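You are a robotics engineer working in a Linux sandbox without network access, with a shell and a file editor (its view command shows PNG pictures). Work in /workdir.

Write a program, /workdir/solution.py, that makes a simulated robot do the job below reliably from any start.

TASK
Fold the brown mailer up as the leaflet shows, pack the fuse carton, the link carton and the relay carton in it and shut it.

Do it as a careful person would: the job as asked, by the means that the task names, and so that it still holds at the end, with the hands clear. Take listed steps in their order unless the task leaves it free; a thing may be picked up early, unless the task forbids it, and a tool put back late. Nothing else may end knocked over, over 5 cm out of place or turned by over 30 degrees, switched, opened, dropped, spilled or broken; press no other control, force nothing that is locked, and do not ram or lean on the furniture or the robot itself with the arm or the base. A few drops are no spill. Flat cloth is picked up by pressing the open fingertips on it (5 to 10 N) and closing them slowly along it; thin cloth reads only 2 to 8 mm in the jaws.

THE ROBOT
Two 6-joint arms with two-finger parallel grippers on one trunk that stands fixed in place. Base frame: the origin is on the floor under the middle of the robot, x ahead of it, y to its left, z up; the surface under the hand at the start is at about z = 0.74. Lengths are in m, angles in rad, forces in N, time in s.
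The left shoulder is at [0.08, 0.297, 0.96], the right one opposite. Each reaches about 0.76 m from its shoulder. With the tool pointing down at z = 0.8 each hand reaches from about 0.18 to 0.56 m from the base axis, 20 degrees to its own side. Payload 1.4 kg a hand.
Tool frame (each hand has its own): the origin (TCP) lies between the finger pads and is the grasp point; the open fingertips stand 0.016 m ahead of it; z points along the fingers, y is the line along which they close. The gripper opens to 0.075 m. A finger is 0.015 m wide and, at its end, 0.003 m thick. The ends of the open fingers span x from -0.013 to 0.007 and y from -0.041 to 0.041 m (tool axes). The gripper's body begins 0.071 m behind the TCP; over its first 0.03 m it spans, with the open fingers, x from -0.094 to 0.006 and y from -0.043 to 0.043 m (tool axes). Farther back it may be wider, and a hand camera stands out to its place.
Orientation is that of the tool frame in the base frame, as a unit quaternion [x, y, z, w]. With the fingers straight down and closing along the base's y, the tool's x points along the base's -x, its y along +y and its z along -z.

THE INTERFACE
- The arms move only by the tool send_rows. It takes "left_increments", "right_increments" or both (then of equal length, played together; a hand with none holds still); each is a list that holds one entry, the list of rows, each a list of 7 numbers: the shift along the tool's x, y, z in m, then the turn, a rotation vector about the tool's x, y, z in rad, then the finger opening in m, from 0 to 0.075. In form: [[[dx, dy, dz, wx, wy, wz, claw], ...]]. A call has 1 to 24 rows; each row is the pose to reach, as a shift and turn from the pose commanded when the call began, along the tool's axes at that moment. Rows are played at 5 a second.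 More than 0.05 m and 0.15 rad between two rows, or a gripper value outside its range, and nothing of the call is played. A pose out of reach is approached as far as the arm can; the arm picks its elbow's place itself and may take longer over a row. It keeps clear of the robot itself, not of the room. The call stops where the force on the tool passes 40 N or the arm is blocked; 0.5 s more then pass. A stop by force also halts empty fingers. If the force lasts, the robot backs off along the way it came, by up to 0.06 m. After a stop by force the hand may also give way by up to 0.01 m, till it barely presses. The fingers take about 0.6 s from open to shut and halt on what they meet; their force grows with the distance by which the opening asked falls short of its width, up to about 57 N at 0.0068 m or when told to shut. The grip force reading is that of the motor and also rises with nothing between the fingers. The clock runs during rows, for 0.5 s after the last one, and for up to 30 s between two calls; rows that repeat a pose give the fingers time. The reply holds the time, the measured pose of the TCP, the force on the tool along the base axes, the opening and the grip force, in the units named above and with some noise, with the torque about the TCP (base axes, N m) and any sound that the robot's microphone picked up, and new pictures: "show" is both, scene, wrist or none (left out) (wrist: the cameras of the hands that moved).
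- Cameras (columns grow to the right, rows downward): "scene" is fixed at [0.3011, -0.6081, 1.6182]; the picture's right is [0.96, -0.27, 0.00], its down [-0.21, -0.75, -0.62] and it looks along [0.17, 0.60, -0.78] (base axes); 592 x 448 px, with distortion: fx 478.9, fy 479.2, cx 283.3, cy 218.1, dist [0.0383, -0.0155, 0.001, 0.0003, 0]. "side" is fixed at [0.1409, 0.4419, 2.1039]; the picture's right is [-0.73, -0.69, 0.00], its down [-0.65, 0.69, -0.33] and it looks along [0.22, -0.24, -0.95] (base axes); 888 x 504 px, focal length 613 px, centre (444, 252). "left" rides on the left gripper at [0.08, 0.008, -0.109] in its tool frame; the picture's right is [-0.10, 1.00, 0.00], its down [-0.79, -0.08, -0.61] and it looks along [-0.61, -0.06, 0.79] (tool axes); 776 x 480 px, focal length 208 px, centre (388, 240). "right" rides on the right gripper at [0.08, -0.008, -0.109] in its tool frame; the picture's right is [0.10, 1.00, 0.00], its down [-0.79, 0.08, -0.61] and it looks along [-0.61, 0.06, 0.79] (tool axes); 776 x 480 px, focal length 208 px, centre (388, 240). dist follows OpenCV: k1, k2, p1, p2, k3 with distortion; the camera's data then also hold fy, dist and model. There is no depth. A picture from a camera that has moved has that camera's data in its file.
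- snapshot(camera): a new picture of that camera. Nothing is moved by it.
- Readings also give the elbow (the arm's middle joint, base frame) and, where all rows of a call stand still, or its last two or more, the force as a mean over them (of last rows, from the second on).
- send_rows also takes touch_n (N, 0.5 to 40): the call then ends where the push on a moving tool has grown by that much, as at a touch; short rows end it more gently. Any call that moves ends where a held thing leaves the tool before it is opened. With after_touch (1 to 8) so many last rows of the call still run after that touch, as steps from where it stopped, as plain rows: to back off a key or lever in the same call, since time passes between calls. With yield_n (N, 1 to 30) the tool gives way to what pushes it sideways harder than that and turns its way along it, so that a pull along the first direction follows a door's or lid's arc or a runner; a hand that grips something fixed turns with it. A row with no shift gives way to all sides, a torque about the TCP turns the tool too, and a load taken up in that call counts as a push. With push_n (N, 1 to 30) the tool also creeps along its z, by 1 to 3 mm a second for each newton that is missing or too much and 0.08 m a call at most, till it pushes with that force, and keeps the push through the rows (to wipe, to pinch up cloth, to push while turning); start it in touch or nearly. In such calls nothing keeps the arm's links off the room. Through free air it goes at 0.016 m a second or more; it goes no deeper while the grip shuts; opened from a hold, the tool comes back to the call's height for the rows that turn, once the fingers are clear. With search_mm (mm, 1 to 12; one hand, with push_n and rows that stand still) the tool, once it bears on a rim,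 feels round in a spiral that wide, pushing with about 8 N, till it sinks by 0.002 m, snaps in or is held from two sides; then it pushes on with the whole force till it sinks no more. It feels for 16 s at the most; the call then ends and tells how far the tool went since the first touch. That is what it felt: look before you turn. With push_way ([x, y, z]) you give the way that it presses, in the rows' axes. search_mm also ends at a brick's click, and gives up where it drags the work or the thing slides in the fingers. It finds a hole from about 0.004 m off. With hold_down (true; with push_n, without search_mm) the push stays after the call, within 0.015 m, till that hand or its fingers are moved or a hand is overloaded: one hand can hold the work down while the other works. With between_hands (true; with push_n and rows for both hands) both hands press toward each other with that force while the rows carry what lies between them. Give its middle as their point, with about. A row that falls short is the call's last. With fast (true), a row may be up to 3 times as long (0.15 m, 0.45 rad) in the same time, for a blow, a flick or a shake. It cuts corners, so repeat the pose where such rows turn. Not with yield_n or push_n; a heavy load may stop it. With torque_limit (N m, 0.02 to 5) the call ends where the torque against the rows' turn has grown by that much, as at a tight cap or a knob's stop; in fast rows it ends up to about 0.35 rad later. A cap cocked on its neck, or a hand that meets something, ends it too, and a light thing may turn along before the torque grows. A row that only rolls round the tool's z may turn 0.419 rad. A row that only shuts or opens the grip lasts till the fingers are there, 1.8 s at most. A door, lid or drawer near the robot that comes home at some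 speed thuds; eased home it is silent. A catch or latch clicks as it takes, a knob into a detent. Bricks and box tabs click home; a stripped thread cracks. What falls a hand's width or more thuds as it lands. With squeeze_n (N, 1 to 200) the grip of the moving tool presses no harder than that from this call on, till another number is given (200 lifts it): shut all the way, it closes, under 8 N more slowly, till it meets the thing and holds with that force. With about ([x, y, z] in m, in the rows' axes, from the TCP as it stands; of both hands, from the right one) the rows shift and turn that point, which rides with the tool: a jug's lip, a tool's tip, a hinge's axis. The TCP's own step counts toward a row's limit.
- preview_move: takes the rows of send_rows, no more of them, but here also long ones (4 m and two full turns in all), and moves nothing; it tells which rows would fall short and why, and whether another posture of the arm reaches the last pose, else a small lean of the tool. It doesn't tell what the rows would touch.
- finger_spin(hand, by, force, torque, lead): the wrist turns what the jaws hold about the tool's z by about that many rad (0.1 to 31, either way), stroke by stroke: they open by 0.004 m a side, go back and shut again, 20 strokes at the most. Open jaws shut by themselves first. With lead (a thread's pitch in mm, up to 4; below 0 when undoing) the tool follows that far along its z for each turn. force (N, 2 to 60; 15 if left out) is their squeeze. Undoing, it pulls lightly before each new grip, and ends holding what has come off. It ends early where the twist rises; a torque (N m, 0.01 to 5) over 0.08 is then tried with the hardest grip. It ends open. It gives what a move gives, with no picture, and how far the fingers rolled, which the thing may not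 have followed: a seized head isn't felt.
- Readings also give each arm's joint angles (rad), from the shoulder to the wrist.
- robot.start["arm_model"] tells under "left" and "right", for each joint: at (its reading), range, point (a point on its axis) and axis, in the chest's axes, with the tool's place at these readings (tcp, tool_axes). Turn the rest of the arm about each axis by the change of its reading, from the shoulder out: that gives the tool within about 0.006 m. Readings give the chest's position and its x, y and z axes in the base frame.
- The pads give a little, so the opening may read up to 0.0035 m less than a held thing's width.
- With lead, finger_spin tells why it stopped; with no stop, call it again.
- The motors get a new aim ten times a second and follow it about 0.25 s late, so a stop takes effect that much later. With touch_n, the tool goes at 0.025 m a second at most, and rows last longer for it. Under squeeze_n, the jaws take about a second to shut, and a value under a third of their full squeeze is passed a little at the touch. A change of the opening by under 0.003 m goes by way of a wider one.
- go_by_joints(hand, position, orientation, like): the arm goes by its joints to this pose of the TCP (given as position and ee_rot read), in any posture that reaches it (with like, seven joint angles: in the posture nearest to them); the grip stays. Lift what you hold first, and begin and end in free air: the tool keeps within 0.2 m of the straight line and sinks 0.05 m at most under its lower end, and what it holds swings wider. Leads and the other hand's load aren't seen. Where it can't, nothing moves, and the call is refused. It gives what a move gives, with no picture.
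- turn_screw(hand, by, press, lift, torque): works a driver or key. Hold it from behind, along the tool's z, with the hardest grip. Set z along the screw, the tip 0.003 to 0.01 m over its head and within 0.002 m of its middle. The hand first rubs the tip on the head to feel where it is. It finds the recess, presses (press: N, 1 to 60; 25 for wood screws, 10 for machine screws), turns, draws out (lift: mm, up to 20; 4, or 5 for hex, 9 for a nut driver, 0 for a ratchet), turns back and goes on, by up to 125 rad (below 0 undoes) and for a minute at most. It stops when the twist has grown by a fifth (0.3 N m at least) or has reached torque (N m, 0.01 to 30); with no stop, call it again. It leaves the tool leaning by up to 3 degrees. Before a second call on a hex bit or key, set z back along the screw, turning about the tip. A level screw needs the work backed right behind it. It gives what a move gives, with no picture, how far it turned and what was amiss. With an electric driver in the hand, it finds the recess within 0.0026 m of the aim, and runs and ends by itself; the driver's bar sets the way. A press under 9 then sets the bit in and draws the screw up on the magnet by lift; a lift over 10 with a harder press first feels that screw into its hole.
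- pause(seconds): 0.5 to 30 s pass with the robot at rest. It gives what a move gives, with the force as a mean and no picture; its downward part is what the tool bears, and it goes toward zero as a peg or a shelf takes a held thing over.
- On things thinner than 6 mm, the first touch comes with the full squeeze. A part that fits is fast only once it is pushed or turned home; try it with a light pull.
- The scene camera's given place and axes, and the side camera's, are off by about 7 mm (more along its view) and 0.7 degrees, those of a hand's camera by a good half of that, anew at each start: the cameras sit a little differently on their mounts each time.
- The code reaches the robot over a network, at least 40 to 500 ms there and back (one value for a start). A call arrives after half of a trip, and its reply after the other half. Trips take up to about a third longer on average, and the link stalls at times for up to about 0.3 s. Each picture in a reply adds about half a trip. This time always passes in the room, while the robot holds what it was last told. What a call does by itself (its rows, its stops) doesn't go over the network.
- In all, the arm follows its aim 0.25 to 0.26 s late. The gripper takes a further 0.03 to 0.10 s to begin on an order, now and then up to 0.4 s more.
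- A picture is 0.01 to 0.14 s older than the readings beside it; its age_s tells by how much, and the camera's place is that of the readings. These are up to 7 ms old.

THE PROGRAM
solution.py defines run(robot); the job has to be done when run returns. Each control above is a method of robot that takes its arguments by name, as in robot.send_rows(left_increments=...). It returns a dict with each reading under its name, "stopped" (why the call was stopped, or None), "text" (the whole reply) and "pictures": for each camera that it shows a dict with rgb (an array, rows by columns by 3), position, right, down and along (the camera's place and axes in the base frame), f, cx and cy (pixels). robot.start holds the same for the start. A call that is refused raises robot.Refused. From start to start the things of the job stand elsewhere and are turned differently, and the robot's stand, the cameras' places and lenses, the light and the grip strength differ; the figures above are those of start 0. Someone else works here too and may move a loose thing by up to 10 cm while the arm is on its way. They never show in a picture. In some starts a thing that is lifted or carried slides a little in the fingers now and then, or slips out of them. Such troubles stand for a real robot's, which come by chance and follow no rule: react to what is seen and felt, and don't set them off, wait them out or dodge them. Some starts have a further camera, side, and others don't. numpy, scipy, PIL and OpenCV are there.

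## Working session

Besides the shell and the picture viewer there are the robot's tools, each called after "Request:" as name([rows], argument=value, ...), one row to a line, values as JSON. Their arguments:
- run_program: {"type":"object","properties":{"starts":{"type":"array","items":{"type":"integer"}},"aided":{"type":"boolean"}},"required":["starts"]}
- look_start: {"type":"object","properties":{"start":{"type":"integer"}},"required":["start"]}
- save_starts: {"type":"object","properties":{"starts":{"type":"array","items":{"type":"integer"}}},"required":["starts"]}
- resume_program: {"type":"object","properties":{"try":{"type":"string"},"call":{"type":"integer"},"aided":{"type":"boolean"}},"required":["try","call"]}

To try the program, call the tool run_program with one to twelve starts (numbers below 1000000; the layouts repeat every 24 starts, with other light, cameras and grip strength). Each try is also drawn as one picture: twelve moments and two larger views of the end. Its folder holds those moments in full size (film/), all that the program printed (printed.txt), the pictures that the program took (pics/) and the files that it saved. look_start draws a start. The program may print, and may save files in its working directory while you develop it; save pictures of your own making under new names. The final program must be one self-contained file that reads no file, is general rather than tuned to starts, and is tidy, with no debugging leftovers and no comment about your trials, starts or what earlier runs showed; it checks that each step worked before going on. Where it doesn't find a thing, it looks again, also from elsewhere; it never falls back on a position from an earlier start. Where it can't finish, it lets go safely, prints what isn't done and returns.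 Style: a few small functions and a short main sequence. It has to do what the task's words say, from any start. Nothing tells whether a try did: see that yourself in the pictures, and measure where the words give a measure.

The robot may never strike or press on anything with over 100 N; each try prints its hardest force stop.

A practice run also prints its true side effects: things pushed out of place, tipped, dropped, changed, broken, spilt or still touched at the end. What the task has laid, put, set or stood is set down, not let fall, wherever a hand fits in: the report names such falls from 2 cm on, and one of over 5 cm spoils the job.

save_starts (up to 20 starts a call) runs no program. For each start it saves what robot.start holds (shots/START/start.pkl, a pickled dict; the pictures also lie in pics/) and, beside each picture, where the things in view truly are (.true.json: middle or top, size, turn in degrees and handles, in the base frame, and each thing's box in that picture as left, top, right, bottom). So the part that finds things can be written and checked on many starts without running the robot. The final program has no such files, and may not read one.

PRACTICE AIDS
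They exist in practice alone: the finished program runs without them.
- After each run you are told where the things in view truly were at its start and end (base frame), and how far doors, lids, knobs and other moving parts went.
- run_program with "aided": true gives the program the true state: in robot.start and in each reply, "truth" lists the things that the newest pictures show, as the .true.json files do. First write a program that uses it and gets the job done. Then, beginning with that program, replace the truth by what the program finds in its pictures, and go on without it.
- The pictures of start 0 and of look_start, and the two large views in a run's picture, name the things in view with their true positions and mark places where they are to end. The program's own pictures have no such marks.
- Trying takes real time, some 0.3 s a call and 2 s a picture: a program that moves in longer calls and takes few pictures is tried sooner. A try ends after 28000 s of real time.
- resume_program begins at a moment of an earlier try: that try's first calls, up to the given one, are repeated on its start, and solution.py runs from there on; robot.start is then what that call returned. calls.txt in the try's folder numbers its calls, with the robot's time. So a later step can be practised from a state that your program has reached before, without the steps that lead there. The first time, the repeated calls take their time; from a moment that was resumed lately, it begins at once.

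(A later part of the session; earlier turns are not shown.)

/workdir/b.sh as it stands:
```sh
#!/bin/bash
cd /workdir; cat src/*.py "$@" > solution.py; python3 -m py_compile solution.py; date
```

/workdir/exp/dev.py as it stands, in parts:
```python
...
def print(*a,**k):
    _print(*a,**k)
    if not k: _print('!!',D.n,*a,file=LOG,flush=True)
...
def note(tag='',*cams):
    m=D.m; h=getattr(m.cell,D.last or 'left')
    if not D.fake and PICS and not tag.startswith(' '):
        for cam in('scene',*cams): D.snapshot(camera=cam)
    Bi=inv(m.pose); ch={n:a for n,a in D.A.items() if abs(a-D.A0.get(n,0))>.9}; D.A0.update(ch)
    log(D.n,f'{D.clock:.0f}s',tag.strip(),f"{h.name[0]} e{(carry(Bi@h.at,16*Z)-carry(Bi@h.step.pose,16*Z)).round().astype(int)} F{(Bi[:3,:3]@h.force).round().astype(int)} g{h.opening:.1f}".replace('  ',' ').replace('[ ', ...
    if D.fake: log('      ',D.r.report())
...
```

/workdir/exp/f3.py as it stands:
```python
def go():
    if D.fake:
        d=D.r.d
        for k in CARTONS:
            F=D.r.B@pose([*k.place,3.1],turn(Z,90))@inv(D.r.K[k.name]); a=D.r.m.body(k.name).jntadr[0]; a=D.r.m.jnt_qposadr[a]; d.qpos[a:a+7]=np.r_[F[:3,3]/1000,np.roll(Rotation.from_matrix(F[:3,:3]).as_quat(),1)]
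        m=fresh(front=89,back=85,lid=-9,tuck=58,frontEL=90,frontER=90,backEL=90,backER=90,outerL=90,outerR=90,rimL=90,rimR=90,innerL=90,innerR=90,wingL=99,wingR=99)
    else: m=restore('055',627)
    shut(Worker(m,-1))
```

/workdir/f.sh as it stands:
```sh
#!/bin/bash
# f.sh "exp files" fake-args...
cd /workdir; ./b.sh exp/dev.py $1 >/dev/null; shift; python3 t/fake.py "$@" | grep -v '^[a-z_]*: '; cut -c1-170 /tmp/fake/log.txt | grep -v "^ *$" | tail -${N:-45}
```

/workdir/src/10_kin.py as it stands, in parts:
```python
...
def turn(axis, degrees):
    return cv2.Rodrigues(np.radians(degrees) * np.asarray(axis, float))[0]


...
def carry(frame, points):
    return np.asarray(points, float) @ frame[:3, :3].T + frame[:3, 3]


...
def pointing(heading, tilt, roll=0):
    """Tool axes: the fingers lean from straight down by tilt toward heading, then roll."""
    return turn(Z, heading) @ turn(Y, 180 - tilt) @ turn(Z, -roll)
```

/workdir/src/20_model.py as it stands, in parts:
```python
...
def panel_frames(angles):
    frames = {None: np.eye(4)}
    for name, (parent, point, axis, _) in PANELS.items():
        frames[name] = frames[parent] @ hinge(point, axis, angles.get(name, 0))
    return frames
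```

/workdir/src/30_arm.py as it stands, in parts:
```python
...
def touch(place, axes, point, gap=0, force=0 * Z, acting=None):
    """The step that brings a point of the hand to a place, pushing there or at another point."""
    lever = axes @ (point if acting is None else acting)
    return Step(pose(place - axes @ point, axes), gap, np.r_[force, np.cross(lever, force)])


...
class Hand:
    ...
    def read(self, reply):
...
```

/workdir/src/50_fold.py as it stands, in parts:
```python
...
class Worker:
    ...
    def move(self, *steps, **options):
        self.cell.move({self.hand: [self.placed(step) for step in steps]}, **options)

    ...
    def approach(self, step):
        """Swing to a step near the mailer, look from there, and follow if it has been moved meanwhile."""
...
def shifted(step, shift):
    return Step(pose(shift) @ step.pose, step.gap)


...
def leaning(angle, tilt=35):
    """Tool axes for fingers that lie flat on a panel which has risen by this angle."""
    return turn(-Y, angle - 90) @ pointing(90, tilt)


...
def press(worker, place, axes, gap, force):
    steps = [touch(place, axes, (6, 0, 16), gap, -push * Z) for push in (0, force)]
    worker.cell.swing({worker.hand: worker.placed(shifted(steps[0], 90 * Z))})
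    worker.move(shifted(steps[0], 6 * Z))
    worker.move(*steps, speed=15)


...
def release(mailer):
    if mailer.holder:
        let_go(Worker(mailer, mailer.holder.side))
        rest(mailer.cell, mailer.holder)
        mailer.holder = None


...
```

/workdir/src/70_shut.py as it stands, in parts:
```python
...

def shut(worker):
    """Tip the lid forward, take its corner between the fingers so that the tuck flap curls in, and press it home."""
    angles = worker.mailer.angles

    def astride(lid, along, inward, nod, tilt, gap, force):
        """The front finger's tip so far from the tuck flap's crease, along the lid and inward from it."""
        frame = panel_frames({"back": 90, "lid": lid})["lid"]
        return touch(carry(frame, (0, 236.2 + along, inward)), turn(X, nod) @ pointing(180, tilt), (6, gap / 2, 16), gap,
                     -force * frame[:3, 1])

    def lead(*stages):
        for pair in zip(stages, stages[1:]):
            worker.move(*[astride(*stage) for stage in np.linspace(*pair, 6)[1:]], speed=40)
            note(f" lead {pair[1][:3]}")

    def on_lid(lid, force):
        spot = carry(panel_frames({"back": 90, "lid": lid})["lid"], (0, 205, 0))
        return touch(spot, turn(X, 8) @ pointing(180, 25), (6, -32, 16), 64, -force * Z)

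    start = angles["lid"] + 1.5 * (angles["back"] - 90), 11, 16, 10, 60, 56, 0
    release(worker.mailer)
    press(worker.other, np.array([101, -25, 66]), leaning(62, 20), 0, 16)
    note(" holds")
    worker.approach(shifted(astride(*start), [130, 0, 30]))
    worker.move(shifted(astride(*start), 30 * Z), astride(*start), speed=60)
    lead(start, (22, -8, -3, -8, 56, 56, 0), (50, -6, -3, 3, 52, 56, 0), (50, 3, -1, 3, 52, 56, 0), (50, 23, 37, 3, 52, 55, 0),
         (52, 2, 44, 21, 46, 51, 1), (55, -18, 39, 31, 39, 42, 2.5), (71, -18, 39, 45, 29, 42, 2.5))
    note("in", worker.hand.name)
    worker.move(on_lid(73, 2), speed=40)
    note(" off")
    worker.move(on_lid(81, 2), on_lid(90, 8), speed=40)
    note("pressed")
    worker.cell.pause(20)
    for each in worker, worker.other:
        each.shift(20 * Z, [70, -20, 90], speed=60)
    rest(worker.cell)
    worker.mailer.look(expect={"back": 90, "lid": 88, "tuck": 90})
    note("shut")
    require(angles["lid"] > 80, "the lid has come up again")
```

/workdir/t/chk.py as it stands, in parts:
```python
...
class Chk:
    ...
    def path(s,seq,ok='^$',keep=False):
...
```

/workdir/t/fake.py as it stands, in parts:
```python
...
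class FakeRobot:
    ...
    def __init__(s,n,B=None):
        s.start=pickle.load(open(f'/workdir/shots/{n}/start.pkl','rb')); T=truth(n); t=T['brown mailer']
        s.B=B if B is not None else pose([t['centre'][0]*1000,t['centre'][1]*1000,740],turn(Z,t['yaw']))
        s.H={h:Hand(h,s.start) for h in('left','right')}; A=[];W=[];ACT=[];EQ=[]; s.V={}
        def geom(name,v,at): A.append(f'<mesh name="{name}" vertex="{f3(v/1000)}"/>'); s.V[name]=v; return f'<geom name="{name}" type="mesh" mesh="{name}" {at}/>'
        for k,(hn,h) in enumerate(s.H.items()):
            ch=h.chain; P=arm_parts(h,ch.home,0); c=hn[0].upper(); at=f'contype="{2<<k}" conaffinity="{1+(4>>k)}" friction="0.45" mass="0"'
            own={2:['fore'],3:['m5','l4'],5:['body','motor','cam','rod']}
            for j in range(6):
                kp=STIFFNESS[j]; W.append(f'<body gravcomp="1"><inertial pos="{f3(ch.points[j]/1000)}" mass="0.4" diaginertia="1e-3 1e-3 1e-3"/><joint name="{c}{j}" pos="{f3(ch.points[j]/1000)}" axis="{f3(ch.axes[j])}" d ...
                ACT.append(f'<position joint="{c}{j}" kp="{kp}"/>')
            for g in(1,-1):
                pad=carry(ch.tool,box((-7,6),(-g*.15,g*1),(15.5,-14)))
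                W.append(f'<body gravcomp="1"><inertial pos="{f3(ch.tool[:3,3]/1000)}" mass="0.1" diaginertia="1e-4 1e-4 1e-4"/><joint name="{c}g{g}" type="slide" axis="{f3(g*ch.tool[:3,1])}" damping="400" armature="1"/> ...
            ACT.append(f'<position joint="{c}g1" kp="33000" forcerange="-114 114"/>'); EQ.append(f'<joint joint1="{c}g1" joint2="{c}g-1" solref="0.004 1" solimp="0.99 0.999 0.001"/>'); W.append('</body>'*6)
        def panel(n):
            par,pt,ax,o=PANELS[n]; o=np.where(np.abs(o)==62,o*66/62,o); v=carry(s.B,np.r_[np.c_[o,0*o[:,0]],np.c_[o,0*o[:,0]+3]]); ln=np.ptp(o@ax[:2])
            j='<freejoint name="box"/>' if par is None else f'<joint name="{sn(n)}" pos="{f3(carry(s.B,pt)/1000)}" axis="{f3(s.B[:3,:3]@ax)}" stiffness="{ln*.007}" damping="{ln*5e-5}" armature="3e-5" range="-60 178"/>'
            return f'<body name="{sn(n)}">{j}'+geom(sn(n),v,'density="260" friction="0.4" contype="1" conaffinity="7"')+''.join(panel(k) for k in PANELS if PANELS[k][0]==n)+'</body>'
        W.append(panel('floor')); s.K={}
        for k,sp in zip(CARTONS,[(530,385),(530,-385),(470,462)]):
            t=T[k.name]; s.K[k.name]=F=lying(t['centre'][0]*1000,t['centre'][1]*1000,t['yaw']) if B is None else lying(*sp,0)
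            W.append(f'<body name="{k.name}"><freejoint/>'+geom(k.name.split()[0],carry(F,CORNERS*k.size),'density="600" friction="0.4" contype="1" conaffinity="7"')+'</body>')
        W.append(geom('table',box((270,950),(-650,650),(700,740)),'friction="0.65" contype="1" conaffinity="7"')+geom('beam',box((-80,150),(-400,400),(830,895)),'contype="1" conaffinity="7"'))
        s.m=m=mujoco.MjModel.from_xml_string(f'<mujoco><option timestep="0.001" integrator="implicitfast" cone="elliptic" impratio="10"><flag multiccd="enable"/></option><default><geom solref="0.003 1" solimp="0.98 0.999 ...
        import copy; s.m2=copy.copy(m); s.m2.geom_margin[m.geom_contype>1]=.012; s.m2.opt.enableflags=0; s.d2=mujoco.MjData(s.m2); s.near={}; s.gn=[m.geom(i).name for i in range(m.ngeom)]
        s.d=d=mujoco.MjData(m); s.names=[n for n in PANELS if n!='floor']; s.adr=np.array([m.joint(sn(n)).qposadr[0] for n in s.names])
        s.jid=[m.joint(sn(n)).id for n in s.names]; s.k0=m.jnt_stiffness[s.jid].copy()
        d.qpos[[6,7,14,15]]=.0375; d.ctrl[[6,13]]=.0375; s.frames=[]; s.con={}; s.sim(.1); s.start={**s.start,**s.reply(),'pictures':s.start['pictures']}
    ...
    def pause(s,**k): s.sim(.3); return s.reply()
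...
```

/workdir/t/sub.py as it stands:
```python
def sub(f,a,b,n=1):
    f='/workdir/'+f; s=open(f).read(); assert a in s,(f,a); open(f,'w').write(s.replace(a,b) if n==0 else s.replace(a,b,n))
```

```bash
cd /workdir && python3 - <<'E'
import sys; sys.path.insert(0,'t')
from sub import sub
sub('t/fake.py','at.replace("0.45","0.9")','at.replace("0.45",os.environ.get("MU","0.9"))')
sub('t/fake.py',"at.replace('0.45','1')","at.replace('0.45',os.environ.get('MU','1'))")
E
MU=.3 KS=.6 N=36 ./f.sh exp/f3.py 22 430 0 -90 | sed 's/Rf\/[a-zA-Z_]*:[0-9N]* *//g' | grep -v '^ '; ./b.sh exp/dev.py exp/f3.py
```

```text
dry run ok
5 8s holds r e[0 0 1] F[1 -1 18] g-3.5 (430, 0, -90, 0) front=89 back=84 lid=-9 tuck=59 frontER=90 backER=90 outerR=90 rimR=90 innerR=90 wingR=99 frontEL=90 backEL=90 out
9 17s lead (22, -8, -3) l e[3 0 5] F[0 0 3] g56.0 (428, 1, -89, 0) back=91 lid=-5 tuck=109
10 20s lead (50, -6, -3) l e[2 12 7] F[1 4 2] g56.7 (427, 1, -89, 0) lid=6
11 21s lead (50, 3, -1) l e[-2 14 3] F[1 5 -1] g57.3 (423, 4, -86, 0) 
12 24s lead (50, 23, 37) l e[0 0 1] F[0 0 0] g55.0 (418, 6, -84, 0) lid=44 tuck=77
13 25s lead (52, 2, 44) l e[1 -1 0] F[0 0 1] g51.0  back=84 lid=58 tuck=93
14 26s lead (55, -18, 39) l e[1 -6 -3] F[-1 -5 3] g42.6  lid=65 tuck=115
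15 28s lead (71, -18, 39) l e[2 -5 -3] F[0 -5 2] g42.4  front=88 lid=81
15 28s in l e[2 -5 -3] F[0 -5 2] g42.4  
16 29s off l e[0 0 -1] F[0 -1 1] g64.0  front=84 back=89 lid=73 tuck=96
17 30s pressed l e[-4 -2 -2] F[-1 0 8] g64.0  front=89 lid=93 tuck=86
22 41s shut l e[0 0 0] F[0 0 0] g60.0  back=91 lid=90 tuck=89
END 22 41s real 12s (418, 6, -84, 0) {'fuse carton': (416, 50, 743, 6, 0), 'link carton': (427, -40, 743, 5, 0), 'relay carton': (422, 7, 743, 5, 0)} front=89 back=91 lid
!! 22 dry run ok
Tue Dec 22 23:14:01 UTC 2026
```

Request:
resume_program(try="055_start22", call=627, aided=true)

```text
start 22: the program crashed; ended at 1229 s after 28 calls; force stops 0; side effects: mailer flap is still touched; picture: runs/059_start22/film.png
truly, at the start (base frame, m): brown mailer middle [0.454, 0.046, 0.741], turned -89.0 degrees; fuse carton middle [0.479, 0.416, 0.754], turned -91.0 degrees; brown mailer inside top [0.458, 0.046, 0.743], turned -89.0 degrees; link carton middle [0.613, -0.283, 0.752], turned -21.0 degrees; relay carton middle [0.624, 0.507, 0.755], turned 13.0 degrees; brown mailer right front ear middle [0.367, -0.082, 0.741], turned to -0.0 degrees (shut 90.0, open 0.0); brown mailer front wall middle [0.364, 0.044, 0.741], turned to 0.0 degrees (shut 90.0, open 0.0); brown mailer right outer wall middle [0.456, -0.089, 0.741], turned to -0.0 degrees (shut 90.0, open 0.0); brown mailer right wall top middle [0.456, -0.124, 0.741], turned to 0.0 degrees (shut 90.0, open 0.0); brown mailer left front ear middle [0.363, 0.171, 0.741], turned to -0.0 degrees (shut 90.0, open 0.0); brown mailer right inner wall middle [0.457, -0.158, 0.741], turned to 0.0 degrees (shut 90.0, open 0.0); brown mailer left outer wall middle [0.452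, 0.181, 0.741], turned to -0.0 degrees (shut 90.0, open 0.0); brown mailer right back ear middle [0.545, -0.079, 0.741], turned to 0.0 degrees (shut 90.0, open 0.0); brown mailer back wall middle [0.545, 0.047, 0.741], turned to -0.0 degrees (shut 90.0, open 0.0); brown mailer left wall top middle [0.451, 0.216, 0.741], turned to 0.0 degrees (shut 90.0, open 0.0); brown mailer left inner wall middle [0.451, 0.25, 0.741], turned to 0.0 degrees (shut 90.0, open 0.0)
truly, at the end (base frame, m): brown mailer middle [0.351, 0.179, 0.741], turned -56.0 degrees; fuse carton middle [0.32, 0.224, 0.757], turned -148.0 degrees; link carton middle [0.381, 0.142, 0.755], turned 35.0 degrees; relay carton middle [0.35, 0.186, 0.758], turned 35.0 degrees; brown mailer tuck flap middle [0.359, 0.185, 0.923], turned to 67.6 degrees (shut 90.0, open 0.0); brown mailer lid middle [0.39, 0.206, 0.861], turned to 9.5 degrees (shut 90.0, open 0.0); brown mailer right lid wing middle [0.421, 0.121, 0.857], turned to 100.1 degrees (shut 90.0, open 0.0); brown mailer left lid wing middle [0.322, 0.266, 0.857], turned to 100.2 degrees (shut 90.0, open 0.0); brown mailer right wall top middle [0.408, 0.097, 0.805], turned to 81.4 degrees (shut 90.0, open 0.0); brown mailer left wall top middle [0.295, 0.262, 0.804], turned to 92.2 degrees (shut 90.0, open 0.0); brown mailer back wall middle [0.399, 0.212, 0.773], turned to 91.0 degrees (shut 90.0, open 0.0); brown mailer front wall middle [0.302, 0.146, 0.773], turned to 90.1 degrees (shut 90.0, open 0.0); brown mailer right inner wall middle [0.406, 0.1, 0.775], turned to 97.9 degrees (shut 90.0, open 0.0); brown mailer left inner wall middle [0.297, 0.259, 0.773], turned to 87.2 degrees (shut 90.0, open 0.0); brown mailer right outer wall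 middle [0.41, 0.094, 0.773], turned to 89.6 degrees (shut 90.0, open 0.0); brown mailer left outer wall middle [0.293, 0.265, 0.773], turned to 89.6 degrees (shut 90.0, open 0.0)
truly, parts that move: brown mailer right front ear turns from 90 (shut) to 0 (open) degrees: -0 at the start, -0 to -0 on the way, -0 at the end; brown mailer front wall turns from 90 (shut) to 0 (open) degrees: 0 at the start, 0 to 90.4 on the way, 90.1 at the end; brown mailer right outer wall turns from 90 (shut) to 0 (open) degrees: -0 at the start, -0 to 90.4 on the way, 89.6 at the end; brown mailer right wall top turns from 90 (shut) to 0 (open) degrees: 0 at the start, 0 to 81.4 on the way, 81.4 at the end; brown mailer left front ear turns from 90 (shut) to 0 (open) degrees: -0 at the start, -0 to -0 on the way, -0 at the end; brown mailer right inner wall turns from 90 (shut) to 0 (open) degrees: 0 at the start, 0 to 98 on the way, 97.9 at the end; brown mailer left outer wall turns from 90 (shut) to 0 (open) degrees: -0 at the start, -0 to 89.6 on the way, 89.6 at the end; brown mailer right back ear turns from 90 (shut) to 0 (open) degrees: 0 at the start, 0 to 90 on the way, 90 at the end
Traceback (most recent call last):
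  File "solution.py", line 1221, in run
    try: go()
         ~~^^
  File "solution.py", line 1234, in go
    shut(Worker(m,-1))
    ~~~~^^^^^^^^^^^^^^
  File "solution.py", line 1081, in shut
    rest(worker.cell)
    ~~~~^^^^^^^^^^^^^
  File "solution.py", line 605, in rest
    cell.swing({hand: Step(pose([300, -hand.side * out, 960], pointing(0, 0)), 60) for hand in hands or cell.hands.values()})
    ~~~~~~~~~~^^^^^^^^^^^^^^^^^^^^^^^^^^^^^^^^^^^^^^^^^^^^^^^^^^^^^^^^^^^^^^^^^^^^^^^^^^^^^^^^^^^^^^^^^^^^^^^^^^^^^^^^^^^^^^^
  File "solution.py", line 408, in swing
    self.play({hand: [(hand.plan + way * (i + 1) / count, steps[hand].gap, NO_PUSH) for i in range(count)]
    ~~~~~~~~~^^^^^^^^^^^^^^^^^^^^^^^^^^^^^^^^^^^^^^^^^^^^^^^^^^^^^^^^^^^^^^^^^^^^^^^^^^^^^^^^^^^^^^^^^^^^^
  File "solution.py", line 414, in play
    self.take(self.robot.send_rows(
              ~~~~~~~~~~~~~~~~~~~~^
  File "solution.py", line 1166, in call
    s.keep(); r=getattr(s.r,name)(**k); s.n+=1; s.see(r); s.clock=r.get('clock',s.clock)
                ~~~~~~~~~~~~~~~~~^^^^^
Refused: row 1 steps farther than a row can; nothing moved
```

```bash
cd /workdir; cut -c1-220 runs/059_start22/log.txt; tail -1 runs/059_start22/log.txt | cut -c160-
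```

```text
628 1162s left r e[1 0 -1] F[0 2 -2] g25.5 (413, -3, -88, 0) frontER=90 front=90 outerR=90 rimR=81 frontEL=90 innerR=98 outerL=90 backER=90 back=85 rimL=92 innerL=87 backEL=90 wingL=101 lid=-9 wingR=100 tuck=60
632 1172s holds r e[1 -1 -2] F[3 -4 16] g0.0  
636    look 398 0.36 [ 1. -1. -0.] front-3 backER-7 frontER-9 backEL-9 frontEL-8 outerL+3 rimL-14 outerR+5 rimR-13 innerR-5 wingR+7  
638 1182s lead (22, -8, -3) l e[6 0 10] F[0 -3 3] g55.9  lid=20 tuck=74
639 1184s lead (50, -6, -3) l e[6 3 6] F[-1 -2 3] g55.9  lid=23 tuck=105
640 1186s lead (50, 3, -1) l e[4 2 4] F[1 4 0] g55.9  back=88 tuck=100
641 1189s lead (50, 23, 37) l e[3 8 5] F[1 4 1] g55.9  back=91 lid=40 tuck=76
642 1191s lead (52, 2, 44) l e[4 2 3] F[1 1 2] g51.6  lid=48 tuck=91
643 1192s lead (55, -18, 39) l e[4 -1 4] F[0 -3 4] g42.1  lid=52 tuck=113
644 1194s lead (71, -18, 39) l e[4 -1 3] F[0 -3 4] g42.1  lid=68 tuck=115
646 1194s in l e[4 -1 3] F[0 -3 4] g42.1  
647 1197s off l e[7 39 21] F[-4 2 13] g63.4 (412, -3, -88, 0) back=89 lid=33 tuck=98
649 1198s pressed l e[8 47 21] F[-4 1 20] g65.2  lid=42 tuck=112
  # 651 {'stopped in row 10 (left hand)': 'the held thing left the tool; the commanded pose is now the measured one'} stopped in row 10 (left hand): the held thing left the tool; the commanded pose is now the measured on
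  # 654 {'stopped in row 7 (left hand)': 'the held thing left the tool; the commanded pose is now the measured one'} stopped in row 7 (left hand): the held thing left the tool; the commanded pose is now the measured one
END 654 1229s real 126s (351, 179, -56, 0) {'fuse carton': (320, 224, 757, -148, 0), 'link carton': (381, 142, 755, 35, 0), 'relay carton': (350, 186, 758, 35, 0)} frontER=90 front=90 outerR=90 rimR=81 frontEL=90 innerR=
 0)} frontER=90 front=90 outerR=90 rimR=81 frontEL=90 innerR=98 outerL=90 backER=90 back=91 rimL=92 innerL=87 backEL=90 wingL=100 lid=10 wingR=100 tuck=68
```

```bash
cd /workdir && python3 - <<'E'
s=open('src/70_shut.py').read()
a=s.index('def shut'); b=s.index('    worker.cell.pause(20)')
s=s[:a]+'''def shut(worker):
    """Draw the lid forward, take its corner between the fingers so that the tuck flap curls in, and press it home."""
    angles = worker.mailer.angles

    def astride(lid, depth, nod, tilt, gap, force):
        """The far finger's tip on the lid, so deep behind the tuck flap's crease."""
        spot = carry(panel_frames({"back": 90, "lid": lid})["lid"], (8, 236.2 - depth, 0))
        return touch(spot, turn(X, nod) @ pointing(180, tilt), (6, -gap / 2, 16), gap, -force * Z)

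    def lead(*stages):
        for pair in zip(stages, stages[1:]):
            worker.move(*[astride(*stage) for stage in np.linspace(*pair, 6)[1:]], speed=40)
            note(f" lead {pair[1][:3]}")

    start = angles["lid"] + 1.5 * (angles["back"] - 90) - 7, 20, 8, 52, 75, 0
    release(worker.mailer)
    press(worker.other, np.array([101, -25, 66]), leaning(62, 20), 0, 16)
    note(" holds")
    worker.approach(shifted(astride(*start), [130, 0, 25]))
    worker.move(shifted(astride(*start), 25 * Z), astride(*start), speed=60)
    lead(start, (50, 20, -12, 52, 75, 1), (50, 20, -12, 52, 54, 1), (50, 20, 3, 52, 54, 1), (53, 26, 21, 46, 50, 2),
         (56, 36, 31, 39, 42, 3), (72, 37, 45, 29, 42, 3), (82, 36, 20, 27, 38, 2), (87, 34, 0, 25, 38, 3), (90, 34, -3, 25, 38, 8))
    note("pressed", worker.hand.name)
'''+s[b:]
open('src/70_shut.py','w').write(s)
E
for mu in .3 .9; do MU=$mu KS=.7 N=36 ./f.sh exp/f3.py 22 430 0 -90 | sed 's/Rf\/[a-zA-Z_]*:[0-9N]* *//g' | grep -v '^ *$'; done; ./b.sh exp/dev.py exp/f3.py
```

```text
dry run ok
5 8s holds r e[0 0 1] F[1 -1 18] g-3.5 (430, 0, -90, 0) front=89 back=84 lid=-9 tuck=59 frontER=90 backER=90 outerR=90 rimR=90 innerR=90 wingR=99 frontEL=90 backEL=90 out
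9 18s lead (50, 20, -12) l e[-2 4 -1] F[-1 2 1] g75.1 (360, -13, -89, 0) back=91 lid=-4 tuck=74
       Lf/lid:9N Lbody/tuck:7N LF/tuck:9N Lbody/lid:0 Lf/tuck:0 LF/lid:5 
10 20s lead (50, 20, -12) l e[-1 7 0] F[-1 0 2] g57.8 (355, -14, -90, 0) lid=-12 tuck=80
       LF/tuck:23N Lf/tuck:11N Lf/lid:13N LF/lid:11N Lbody/tuck:6N Lbody/lid:2 LF/wingL:7 
11 21s lead (50, 20, 3) l e[-1 4 1] F[-2 1 4] g57.7  lid=-4 tuck=86
       Lf/tuck:14N LF/tuck:22N Lbody/tuck:11N Lf/lid:17N LF/lid:16N LF/wingL:7 
12 23s lead (53, 26, 21) l e[0 16 14] F[-8 1 11] g57.4 (350, -17, -87, 2) lid=-5 tuck=107 wingL=89
       LF/tuck:36N Lf/tuck:26N Lf/lid:30N LF/lid:30N Lbody/tuck:6N LF/wingL:2N Lbody/wingL:1 Rbody/lid:7
13 24s lead (56, 36, 31) l e[-9 26 22] F[-17 -2 21] g55.0 (346, -22, -85, 0) back=86 lid=-4 tuck=114 wingL=86
       LF/tuck:36N Lf/tuck:23N Lf/lid:40N LF/lid:33N Lbody/tuck:7N Lbody/wingL:3N LF/wingL:1N Rbody/lid:8
14 26s lead (72, 37, 45) l e[-19 35 42] F[-17 -4 30] g45.7 (354, -26, -85, 31) front=91 back=83 lid=54 tuck=90 rimR=89 wingL=99
       LF/tuck:65N Lbody/tuck:28N Lf/lid:54N LF/lid:30N Lf/tuck:30N LF/front:12N Lbody/wingL:1N RF/outerR:0 LF/wingL:0 RF/rimR:1 Rf/
15 27s lead (82, 36, 20) l e[-20 45 33] F[-18 -3 31] g42.6 (365, -27, -85, 46) front=83 lid=63 tuck=66 frontER=91 rimL=89
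       LF/tuck:46N Lbody/tuck:35N Lf/lid:45N LF/front:9N RF/outerR:15N LF/lid:11N Lf/tuck:0 RF/rimR:1 RF/front_earR:4 LF/wingL:4 Rf/
16 28s lead (87, 34, 0) l e[-20 40 27] F[-21 -3 40] g41.4 (371, -26, -87, 55) lid=70 tuck=44 backER=92 rimR=88
       Lbody/tuck:36N LF/tuck:44N Lf/lid:41N Rbody/front:20N RF/outerR:17N LF/front:4N Lf/tuck:0 Lf/front:0 Rbody/front_earR:1 RF/rimR:1 RF/front_earR:2 LF/li
17 30s lead (90, 34, -3) l e[-20 61 25] F[-15 10 33] g41.5 (372, -25, -90, 61) front=91 lid=68 tuck=56 frontER=90
       Lbody/tuck:39N LF/tuck:37N Lf/lid:37N Rbody/front:15N LF/front:12N RF/outerR:25N Lf/tuck:0 Lf/front:0 Rbody/front_earR:1 RF/front_earR:2 RF/rimR:3 RF/
17 30s pressed l e[-20 61 25] F[-15 10 33] g41.5  
22 40s shut l e[0 0 0] F[0 0 0] g60.0 (302, -21, -83, 0) front=89 back=91 lid=45 tuck=68 backER=90 rimR=90 rimL=90
       Lbody/tuck:32N Lf/lid:35N LF/tuck:32N LF/front:13N Lf/front:12N Lf/tuck:2N RF/outerR:8N Rbody/front:6N Lf/wingL:1N Rbody/outerR:6N Rbody/wingR:0N Rf/w
TROUBLE the lid has come up again
END 22 40s real 18s (302, -21, -83, 0) {'fuse carton': (309, 33, 743, 7, 0), 'link carton': (326, -64, 743, 7, 0), 'relay carton': (332, -13, 743, 7, 0)} front=89 back=91
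!! 22 dry run ok
dry run ok
5 8s holds r e[0 0 1] F[1 -1 18] g-3.5 (430, 0, -90, 0) front=89 back=84 lid=-9 tuck=59 frontER=90 backER=90 outerR=90 rimR=90 innerR=90 wingR=99 frontEL=90 backEL=90 out
9 18s lead (50, 20, -12) l e[0 9 6] F[-4 -1 8] g77.2 (426, 2, -88, 0) back=90 lid=42 tuck=49
       Lf/lid:20N Lbody/tuck:4N Lf/tuck:16N LF/tuck:6 LF/lid:8
10 20s lead (50, 20, -12) l e[-2 48 20] F[-12  4 18] g58.4  back=91 lid=9 tuck=105
       Lf/lid:43N Lf/tuck:23N LF/lid:7 LF/tuck:8
11 21s lead (50, 20, 3) l e[0 34 17] F[-7 4 10] g57.5 (425, 2, -88, 0) lid=19 tuck=107
       Lf/tuck:21N Lf/lid:25N LF/lid:7 LF/tuck:8
12 23s lead (53, 26, 21) l e[0 25 19] F[-7 0 11] g54.3 (425, 1, -87, 0) back=87 lid=33 tuck=114
       Lf/tuck:27N Lf/lid:43N LF/lid:7 LF/tuck:7 
13 24s lead (56, 36, 31) l e[-1 15 19] F[-13 -15 23] g53.7 (429, 2, -89, 0) back=83 lid=45 tuck=115 rimR=89
       Lf/tuck:45N Lf/lid:60N LF/tuck:8 LF/lid:8
14 26s lead (72, 37, 45) l e[-1 16 23] F[-8 -11 17] g52.0 (431, 2, -90, 0) lid=58 tuck=120 outerR=90 wingR=96 wingL=96
       Lf/tuck:44N Lf/lid:60N 
15 27s lead (82, 36, 20) l e[1 10 7] F[-2 -1 6] g39.2 (428, 3, -88, 0) back=91 lid=73 tuck=128
       Lf/lid:72N Lf/tuck:55N LF/tuck:4 LF/lid:4 
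16 28s lead (87, 34, 0) l e[1 25 23] F[-9 -9 31] g41.7 (428, 2, -88, 0) back=83 lid=70 tuck=123
       Lf/lid:67N Lf/tuck:29N 
17 30s lead (90, 34, -3) l e[2 24 27] F[-10 -12 42] g43.3  tuck=120 rimL=89
       Lf/lid:88N Lf/tuck:39N 
17 30s pressed l e[2 24 27] F[-10 -12 42] g43.3  
22 40s shut l e[0 0 0] F[0 0 0] g60.0 (427, 2, -87, 0) back=91 lid=49 tuck=81 wingR=99 rimL=90 wingL=99
       Lf/lid:85N Lf/tuck:41N 
TROUBLE the lid has come up again
END 22 40s real 13s (427, 2, -87, 0) {'fuse carton': (432, 46, 743, 1, 0), 'link carton': (435, -44, 743, 1, 0), 'relay carton': (434, 3, 743, 0, 0)} front=89 back=91 lid
!! 22 dry run ok
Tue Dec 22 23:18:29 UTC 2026
```

```bash
cd /workdir && python3 - <<'E'
import sys; sys.path.insert(0,'t')
from sub import sub
f='src/70_shut.py'
sub(f,"- 7, 20, 8, 52, 75, 0","- 16, 14, 8, 48, 1, 0")
sub(f,"(50, 20, -12, 52, 75, 1), (50, 20, -12, 52, 54, 1), (50, 20, 3, 52, 54, 1), (53,","(48, 12, -5, 48, 1, 1), (50, 14, -5, 48, 52, 1), (53,")
sub(f,"(8, 236.2 - depth, 0)","(15, 236.2 - depth, 0)")
E
for mu in .3 .9; do MU=$mu KS=.7 N=36 ./f.sh exp/f3.py 22 430 0 -90 | sed 's/Rf\/[a-zA-Z_]*:[0-9N]* *//g' | grep -v '^ *$'; done; ./b.sh exp/dev.py exp/f3.py
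```

```text
dry run ok
5 8s holds r e[0 0 1] F[1 -1 18] g-3.5 (430, 0, -90, 0) front=89 back=84 lid=-9 tuck=59 frontER=90 backER=90 outerR=90 rimR=90 innerR=90 wingR=99 frontEL=90 backEL=90 out
9 19s lead (48, 12, -5) l e[-1 1 -1] F[0 1 0] g1.0 (425, 3, -87, 0) back=91 lid=46
       Lf/lid:5N Lf/tuck:2N Lbody/tuck:0N LF/tuck:3 LF/lid:4 
10 20s lead (50, 14, -5) l e[-1 0 -1] F[0 1 0] g52.0 (424, 3, -87, 0) 
       Lf/lid:1N Lf/tuck:1N 
11 22s lead (53, 26, 21) l e[-1 -6 -4] F[0 0 1] g50.1  back=85 lid=64 tuck=80
       Lf/tuck:2N Lf/lid:0N 
12 23s lead (56, 36, 31) l e[0 -12 -8] F[0 -3 2] g42.2 (425, 3, -87, 0) back=84 lid=73 tuck=98
       Lf/tuck:15N Lf/lid:12N 
13 25s lead (72, 37, 45) l e[0 -4 -4] F[-1 -2 5] g41.9  front=84 lid=84 tuck=110
       Lf/tuck:4N Lf/front:7N Lf/lid:2N 
14 26s lead (82, 36, 20) l e[0 -4 -2] F[0 -1 1] g38.0  back=85 lid=89 tuck=87
       Lf/tuck:4N Lf/lid:3N Lf/front:3N 
15 28s lead (87, 34, 0) l e[-2 -3 -2] F[0 -1 0] g38.0  front=86 back=91 lid=88 tuck=91
       Lf/lid:2N Lf/tuck:1N Lf/front:4 
16 29s lead (90, 34, -3) l e[-2 -2 -2] F[0 0 6] g38.0 (424, 3, -87, 0) front=89 lid=91 tuck=88
       Lf/lid:9N Lf/front:1 Lf/tuck:2 
16 29s pressed l e[-2 -2 -2] F[0 0 6] g38.0  
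21 39s shut l e[0 0 0] F[0 0 0] g60.0 (424, 3, -86, 0) 
       Lf/lid:9N Lf/front:1 Lf/tuck:5 
END 21 39s real 12s (424, 3, -86, 0) {'fuse carton': (425, 45, 743, 3, 0), 'link carton': (430, -44, 743, 1, 0), 'relay carton': (427, 3, 743, 1, 0)} front=89 back=91 lid
!! 21 dry run ok
dry run ok
5 8s holds r e[0 0 1] F[1 -1 18] g-3.5 (430, 0, -90, 0) front=89 back=84 lid=-9 tuck=59 frontER=90 backER=90 outerR=90 rimR=90 innerR=90 wingR=99 frontEL=90 backEL=90 out
9 19s lead (48, 12, -5) l e[-1 1 -1] F[0 1 0] g1.0 (425, 3, -87, 0) back=91 lid=46
       Lf/lid:4N Lf/tuck:1N Lbody/tuck:0N LF/tuck:3 LF/lid:4 
10 20s lead (50, 14, -5) l e[-1 0 -1] F[0 1 0] g52.0 (424, 3, -87, 0) 
       Lf/tuck:1N Lf/lid:1N 
11 22s lead (53, 26, 21) l e[0 -6 -4] F[1 0 1] g50.1  back=85 lid=64 tuck=80
       Lf/tuck:2N Lf/lid:1N 
12 23s lead (56, 36, 31) l e[0 -16 -7] F[-6 -10 13] g44.1 (425, 2, -87, 0) front=91 lid=72 tuck=89
       Lf/tuck:26N Lf/lid:18N 
13 25s lead (72, 37, 45) l e[2 -14 -8] F[-6 -19 18] g42.7 (435, -1, -91, 0) back=91 lid=79 tuck=84
       Lf/tuck:39N Lf/lid:22N Lf/front:3 
14 26s lead (82, 36, 20) l e[0 -5 -2] F[0 -2 1] g38.1 (436, -2, -92, 0) front=90 lid=84 tuck=62
       Lf/lid:19N Lf/tuck:13N Lf/front:6 
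15 28s lead (87, 34, 0) l e[0 -1 0] F[0 -1 4] g38.0 (436, -1, -91, 0) front=91 lid=86 tuck=53
       Lf/lid:5N Lf/tuck:1N Lf/front:5 
16 29s lead (90, 34, -3) l e[1 -1 3] F[-1 -2 13] g37.9  tuck=44
       Lf/lid:16N Lf/tuck:7
16 29s pressed l e[1 -1 3] F[-1 -2 13] g37.9  
21 39s shut l e[0 0 0] F[0 0 0] g60.0 (435, -1, -91, 0) front=89 lid=57 tuck=59
       Lf/lid:15N Lf/tuck:3 
TROUBLE the lid has come up again
END 21 39s real 12s (435, -1, -91, 0) {'fuse carton': (428, 44, 743, 3, 0), 'link carton': (434, -46, 743, -2, 0), 'relay carton': (431, 1, 743, 1, 0)} front=89 back=91 l
!! 21 dry run ok
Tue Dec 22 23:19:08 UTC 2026
```

```bash
cd /workdir && python3 - <<'E'
s=open('src/70_shut.py').read()
a=s.index('    def astride(lid'); b=s.index('    def lead(*stages)')
s=s[:a]+'''    def astride(lid, depth, nod, tilt, gap, back, down):
        """The far finger's tip on the lid, so deep behind the tuck flap's crease, pushing back and down."""
        spot = carry(panel_frames({"back": 90, "lid": lid})["lid"], (15, 236.2 - depth, 0))
        return touch(spot, turn(X, nod) @ pointing(180, tilt), (6, -gap / 2, 16), gap, back * Y - down * Z)

'''+s[b:]
a=s.index('    lead(start,'); b=s.index('    note("pressed"')
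s=s[:a]+'''    lead(start, (47, 12, -5, 48, 1, 0, 0), (48, 14, -5, 48, 52, 0, 0), (50, 26, 19, 46, 50, 1, 1.5), (53, 36, 28, 39, 42, 2, 2.5),
         (71, 37, 44, 29, 42, 2.5, 2), (82, 36, 20, 27, 38, 1, 2), (87, 34, 0, 25, 38, 0, 2), (90, 34, -3, 25, 38, 0, 8))
'''+s[b:]
s=s.replace("14, 8, 48, 1, 0\n","12, 8, 46, 1, 0, 0\n")
open('src/70_shut.py','w').write(s)
E
for mu in .3 .9; do MU=$mu KS=.7 N=36 ./f.sh exp/f3.py 22 430 0 -90 | sed 's/Rf\/[a-zA-Z_]*:[0-9N]* *//g' | grep -v '^ *$' | cut -c1-110; done; ./b.sh exp/dev.py exp/f3.py
```

```text
dry run ok
5 8s holds r e[0 0 1] F[1 -1 18] g-3.5 (430, 0, -90, 0) front=89 back=84 lid=-9 tuck=59 frontER=90 backER=90 o
9 19s lead (47, 12, -5) l e[0 1 1] F[0 1 0] g1.0 (425, 2, -87, 0) back=91 lid=44
       Lf/lid:4N Lf/tuck:1N Lbody/tuck:0N LF/tuck:3 LF/lid:5 
10 20s lead (48, 14, -5) l e[0 1 0] F[0 1 0] g52.0 (425, 3, -87, 0) tuck=60
       Lf/tuck:0N Lf/lid:1N 
11 22s lead (50, 26, 19) l e[0 -3 -2] F[1 0 1] g50.1  back=84 lid=61 tuck=83
       Lf/tuck:2N Lf/lid:0N 
12 23s lead (53, 36, 28) l e[0 -5 -4] F[0 -3 2] g42.2  lid=65 tuck=109
       Lf/tuck:3N Lf/lid:2N 
13 25s lead (71, 37, 44) l e[0 -3 -3] F[0 -3 2] g42.1  front=87 lid=81
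       Lf/tuck:3N Lf/lid:2N Lf/front:1N 
14 26s lead (82, 36, 20) l e[0 -2 -1] F[0 -2 1] g38.1  front=84 lid=90 tuck=86
       Lf/tuck:5N Lf/lid:3N Lf/front:0N 
15 28s lead (87, 34, 0) l e[-1 -2 -1] F[0 -1 0] g38.0  front=86 back=91 lid=88 tuck=91
       Lf/lid:2N Lf/tuck:2N Lf/front:5 
16 29s lead (90, 34, -3) l e[-2 -2 -2] F[0 0 6] g38.0  front=89 lid=91 tuck=88
       Lf/lid:10N Lf/front:1 Lf/tuck:1 
16 29s pressed l e[-2 -2 -2] F[0 0 6] g38.0  
21 39s shut l e[0 0 0] F[0 0 0] g60.0 (424, 3, -87, 0) 
       Lf/lid:8N Lf/front:1 Lf/tuck:5 
END 21 39s real 13s (424, 3, -87, 0) {'fuse carton': (424, 45, 743, 3, 0), 'link carton': (430, -44, 743, 1, 0
!! 21 dry run ok
dry run ok
5 8s holds r e[0 0 1] F[1 -1 18] g-3.5 (430, 0, -90, 0) front=89 back=84 lid=-9 tuck=59 frontER=90 backER=90 o
9 19s lead (47, 12, -5) l e[0 1 1] F[0 1 0] g1.0 (425, 3, -87, 0) back=91 lid=44
       Lf/lid:5N Lf/tuck:1N Lbody/tuck:1N LF/tuck:3 LF/lid:5 
10 20s lead (48, 14, -5) l e[0 1 1] F[0 1 0] g52.0 (424, 3, -87, 0) tuck=60
       Lf/tuck:1N Lf/lid:2N 
11 22s lead (50, 26, 19) l e[0 -3 -1] F[1 -1 1] g50.1  back=84 lid=60 tuck=84
       Lf/tuck:2N Lf/lid:0N 
12 23s lead (53, 36, 28) l e[0 -6 -4] F[0 -3 2] g42.1  lid=65 tuck=109
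       Lf/tuck:4N Lf/lid:5N 
13 25s lead (71, 37, 44) l e[0 -2 -2] F[0 -3 3] g42.0 (425, 3, -87, 0) front=90 lid=81 tuck=113
       Lf/tuck:3N Lf/front:3N Lf/lid:3N 
14 26s lead (82, 36, 20) l e[0 0 0] F[0 -2 2] g38.7  lid=88 tuck=96
       Lf/tuck:6N Lf/lid:8N Lf/front:2N 
15 28s lead (87, 34, 0) l e[0 -2 -1] F[0 -1 0] g38.0  front=86 back=91 tuck=91
       Lf/lid:8N Lf/tuck:6N Lf/front:4 
16 29s lead (90, 34, -3) l e[-1 -2 -2] F[0 0 6] g38.0  front=89 lid=91 tuck=88
       Lf/lid:8N Lf/front:1 Lf/tuck:1 
16 29s pressed l e[-1 -2 -2] F[0 0 6] g38.0  
21 39s shut l e[0 0 0] F[0 0 0] g60.0 (424, 3, -86, 0) 
       Lf/lid:8N Lf/front:1 Lf/tuck:5 
END 21 39s real 12s (424, 3, -86, 0) {'fuse carton': (424, 46, 743, 3, 0), 'link carton': (430, -44, 743, 1, 0
!! 21 dry run ok
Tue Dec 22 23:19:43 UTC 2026
```

Request:
resume_program(try="055_start22", call=627, aided=true)

```text
start 22: the program ran to its end; ended at 1230 s after 29 calls; force stops 0; side effects: none; picture: runs/060_start22/film.png
truly, at the start (base frame, m): brown mailer middle [0.454, 0.046, 0.741], turned -89.0 degrees; fuse carton middle [0.479, 0.416, 0.754], turned -91.0 degrees; brown mailer inside top [0.458, 0.046, 0.743], turned -89.0 degrees; link carton middle [0.613, -0.283, 0.752], turned -21.0 degrees; relay carton middle [0.624, 0.507, 0.755], turned 13.0 degrees; brown mailer right front ear middle [0.367, -0.082, 0.741], turned to -0.0 degrees (shut 90.0, open 0.0); brown mailer front wall middle [0.364, 0.044, 0.741], turned to 0.0 degrees (shut 90.0, open 0.0); brown mailer right outer wall middle [0.456, -0.089, 0.741], turned to -0.0 degrees (shut 90.0, open 0.0); brown mailer right wall top middle [0.456, -0.124, 0.741], turned to 0.0 degrees (shut 90.0, open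 0.0); brown mailer left front ear middle [0.363, 0.171, 0.741], turned to -0.0 degrees (shut 90.0, open 0.0); brown mailer right inner wall middle [0.457, -0.158, 0.741], turned to 0.0 degrees (shut 90.0, open 0.0); brown mailer left outer wall middle [0.452, 0.181, 0.741], turned to -0.0 degrees (shut 90.0, open 0.0); brown mailer right back ear middle [0.545, -0.079, 0.741], turned to 0.0 degrees (shut 90.0, open 0.0); brown mailer back wall middle [0.545, 0.047, 0.741], turned to -0.0 degrees (shut 90.0, open 0.0); brown mailer left wall top middle [0.451, 0.216, 0.741], turned to 0.0 degrees (shut 90.0, open 0.0); brown mailer left inner wall middle [0.451, 0.25, 0.741], turned to 0.0 degrees (shut 90.0, open 0.0)
truly, at the end (base frame, m): brown mailer middle [0.411, -0.002, 0.741], turned -87.0 degrees; fuse carton middle [0.41, 0.053, 0.757], turned -179.0 degrees; link carton middle [0.414, -0.048, 0.755], turned 3.0 degrees; relay carton middle [0.414, 0.004, 0.758], turned 3.0 degrees; brown mailer left wall top middle [0.406, 0.099, 0.804], turned to 91.7 degrees (shut 90.0, open 0.0); brown mailer right wall top middle [0.416, -0.102, 0.805], turned to 81.4 degrees (shut 90.0, open 0.0); brown mailer left outer wall middle [0.406, 0.102, 0.773], turned to 89.6 degrees (shut 90.0, open 0.0); brown mailer left inner wall middle [0.406, 0.095, 0.773], turned to 87.6 degrees (shut 90.0, open 0.0); brown mailer left lid wing middle [0.407, 0.086, 0.78], turned to 100.3 degrees (shut 90.0, open 0.0); brown mailer right outer wall middle [0.417, -0.105, 0.773], turned to 89.6 degrees (shut 90.0, open 0.0); brown mailer right inner wall middle [0.416, -0.098, 0.775], turned to 97.9 degrees (shut 90.0, open 0.0); brown mailer right lid wing middle [0.416, -0.089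, 0.78], turned to 100.3 degrees (shut 90.0, open 0.0); brown mailer lid middle [0.412, -0.001, 0.803], turned to 90.7 degrees (shut 90.0, open 0.0); brown mailer front wall middle [0.352, -0.005, 0.773], turned to 89.5 degrees (shut 90.0, open 0.0); brown mailer tuck flap middle [0.355, -0.004, 0.773], turned to 88.9 degrees (shut 90.0, open 0.0); brown mailer back wall middle [0.47, 0.002, 0.773], turned to 90.9 degrees (shut 90.0, open 0.0)
truly, parts that move: brown mailer right front ear turns from 90 (shut) to 0 (open) degrees: -0 at the start, -0 to -0 on the way, -0 at the end; brown mailer front wall turns from 90 (shut) to 0 (open) degrees: 0 at the start, 0 to 90.4 on the way, 89.5 at the end; brown mailer right outer wall turns from 90 (shut) to 0 (open) degrees: -0 at the start, -0 to 90.4 on the way, 89.6 at the end; brown mailer right wall top turns from 90 (shut) to 0 (open) degrees: 0 at the start, 0 to 81.4 on the way, 81.4 at the end; brown mailer left front ear turns from 90 (shut) to 0 (open) degrees: -0 at the start, -0 to 89.5 on the way, 89.5 at the end; brown mailer right inner wall turns from 90 (shut) to 0 (open) degrees: 0 at the start, 0 to 98 on the way, 97.9 at the end; brown mailer left outer wall turns from 90 (shut) to 0 (open) degrees: -0 at the start, -0 to 89.6 on the way, 89.6 at the end; brown mailer right back ear turns from 90 (shut) to 0 (open) degrees: 0 at the start, 0 to 90 on the way, 90 at the end
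```

```bash
cd /workdir; cut -c1-220 runs/060_start22/log.txt; tail -1 runs/060_start22/log.txt | cut -c160-
```

```text
628 1162s left r e[1 0 -2] F[0 1 -1] g25.5 (413, -3, -88, 0) frontER=90 front=90 outerR=90 rimR=81 frontEL=90 innerR=98 outerL=90 backER=90 back=85 rimL=92 innerL=87 backEL=90 wingL=101 lid=-9 wingR=100 tuck=60
632 1171s holds r e[2 -1 -3] F[2 -2 15] g0.0  
636    look 369 0.35 [ 1. -0. -0.] front-3 tuck+41 backER-7 frontER-9 backEL-10 frontEL-8 outerL-4 rimL-14 outerR+5 rimR-13 innerR-4 wingR+7 wingL-8 BAD 
638 1183s lead (47, 12, -5) l e[2 7 2] F[3 6 0] g0.0  back=91 lid=41
639 1185s lead (48, 14, -5) l e[2 5 3] F[1 4 1] g51.6 (411, -2, -87, 0) tuck=64
640 1187s lead (50, 26, 19) l e[3 -2 0] F[0 1 2] g49.9  lid=48 tuck=92
641 1189s lead (53, 36, 28) l e[2 -7 -3] F[2 -1 3] g45.1  lid=54 tuck=110
642 1191s lead (71, 37, 44) l e[2 -3 0] F[0 -2 2] g43.0  lid=69 tuck=115
643 1193s lead (82, 36, 20) l e[2 0 1] F[-2 -3 4] g38.7  lid=79 tuck=106
644 1195s lead (87, 34, 0) l e[3 1 2] F[-2 -5 2] g38.1  lid=83 tuck=96
645 1196s lead (90, 34, -3) l e[2 0 -3] F[3 3 3] g37.5  front=90 lid=90 tuck=89
647 1196s pressed l e[2 0 -3] F[3 3 3] g37.5  
655    look 908 0.55 [ 1.  1. -0.] tuck-4 backER-8 frontER-10 backEL-6 frontEL-8 outerL-3 rimL-18 rimR-18 innerR-3 wingR+7 wingL-8 lid-5 BAD 
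656 1229s shut l e[2 1 -2] F[0 2 0] g59.9  
END 656 1229s real 122s (411, -2, -87, 0) {'fuse carton': (410, 53, 757, -179, 0), 'link carton': (414, -48, 755, 3, 0), 'relay carton': (414, 4, 758, 3, 0)} frontER=90 front=90 outerR=90 rimR=81 frontEL=90 innerR=98 out
rontER=90 front=90 outerR=90 rimR=81 frontEL=90 innerR=98 outerL=90 backER=90 back=91 rimL=92 innerL=88 backEL=90 wingL=100 lid=91 wingR=100 tuck=89
```

```bash
cd /workdir; cp -r src exp/src_060; python3 - <<'E'
import cv2,glob,numpy as np
fs=sorted(glob.glob('/workdir/runs/060_start22/pics/*.png'))[-4:-1]; print(fs)
a=[cv2.imread(f) for f in fs]
cv2.imwrite('/workdir/v/a.jpg',np.hstack([cv2.resize(x,(int(x.shape[1]*360/x.shape[0]),360)) for x in a]))
E
grep -ho '"name": "brown mailer[^}]*' shots/22/pics/*scene.true.json | head -3 | cut -c1-600
```

```text
['/workdir/runs/060_start22/pics/714_scene.png', '/workdir/runs/060_start22/pics/715_left.png', '/workdir/runs/060_start22/pics/716_right.png']
"name": "brown mailer", "centre": [0.454, 0.046, 0.741], "size": [0.206, 0.118, 0.003], "yaw": -89.0, "tilt": 0, "foot_top_z": [0.74, 0.743], "box": [277, 169, 367, 263]
"name": "brown mailer inside", "top": [0.458, 0.046, 0.743], "size": [0.162, 0.091], "yaw": -89.0
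"name": "brown mailer right front ear", "centre": [0.367, -0.082, 0.741], "handles": [[0.371, -0.102, 0.741]], "moves": "turns", "axis": [-1.0, -0.02, 0.0], "pivot": [0.364, -0.056, 0.741], "now": -0.0, "shut_open": [90.0, 0.0], "box": [368, 168, 398, 193]
```

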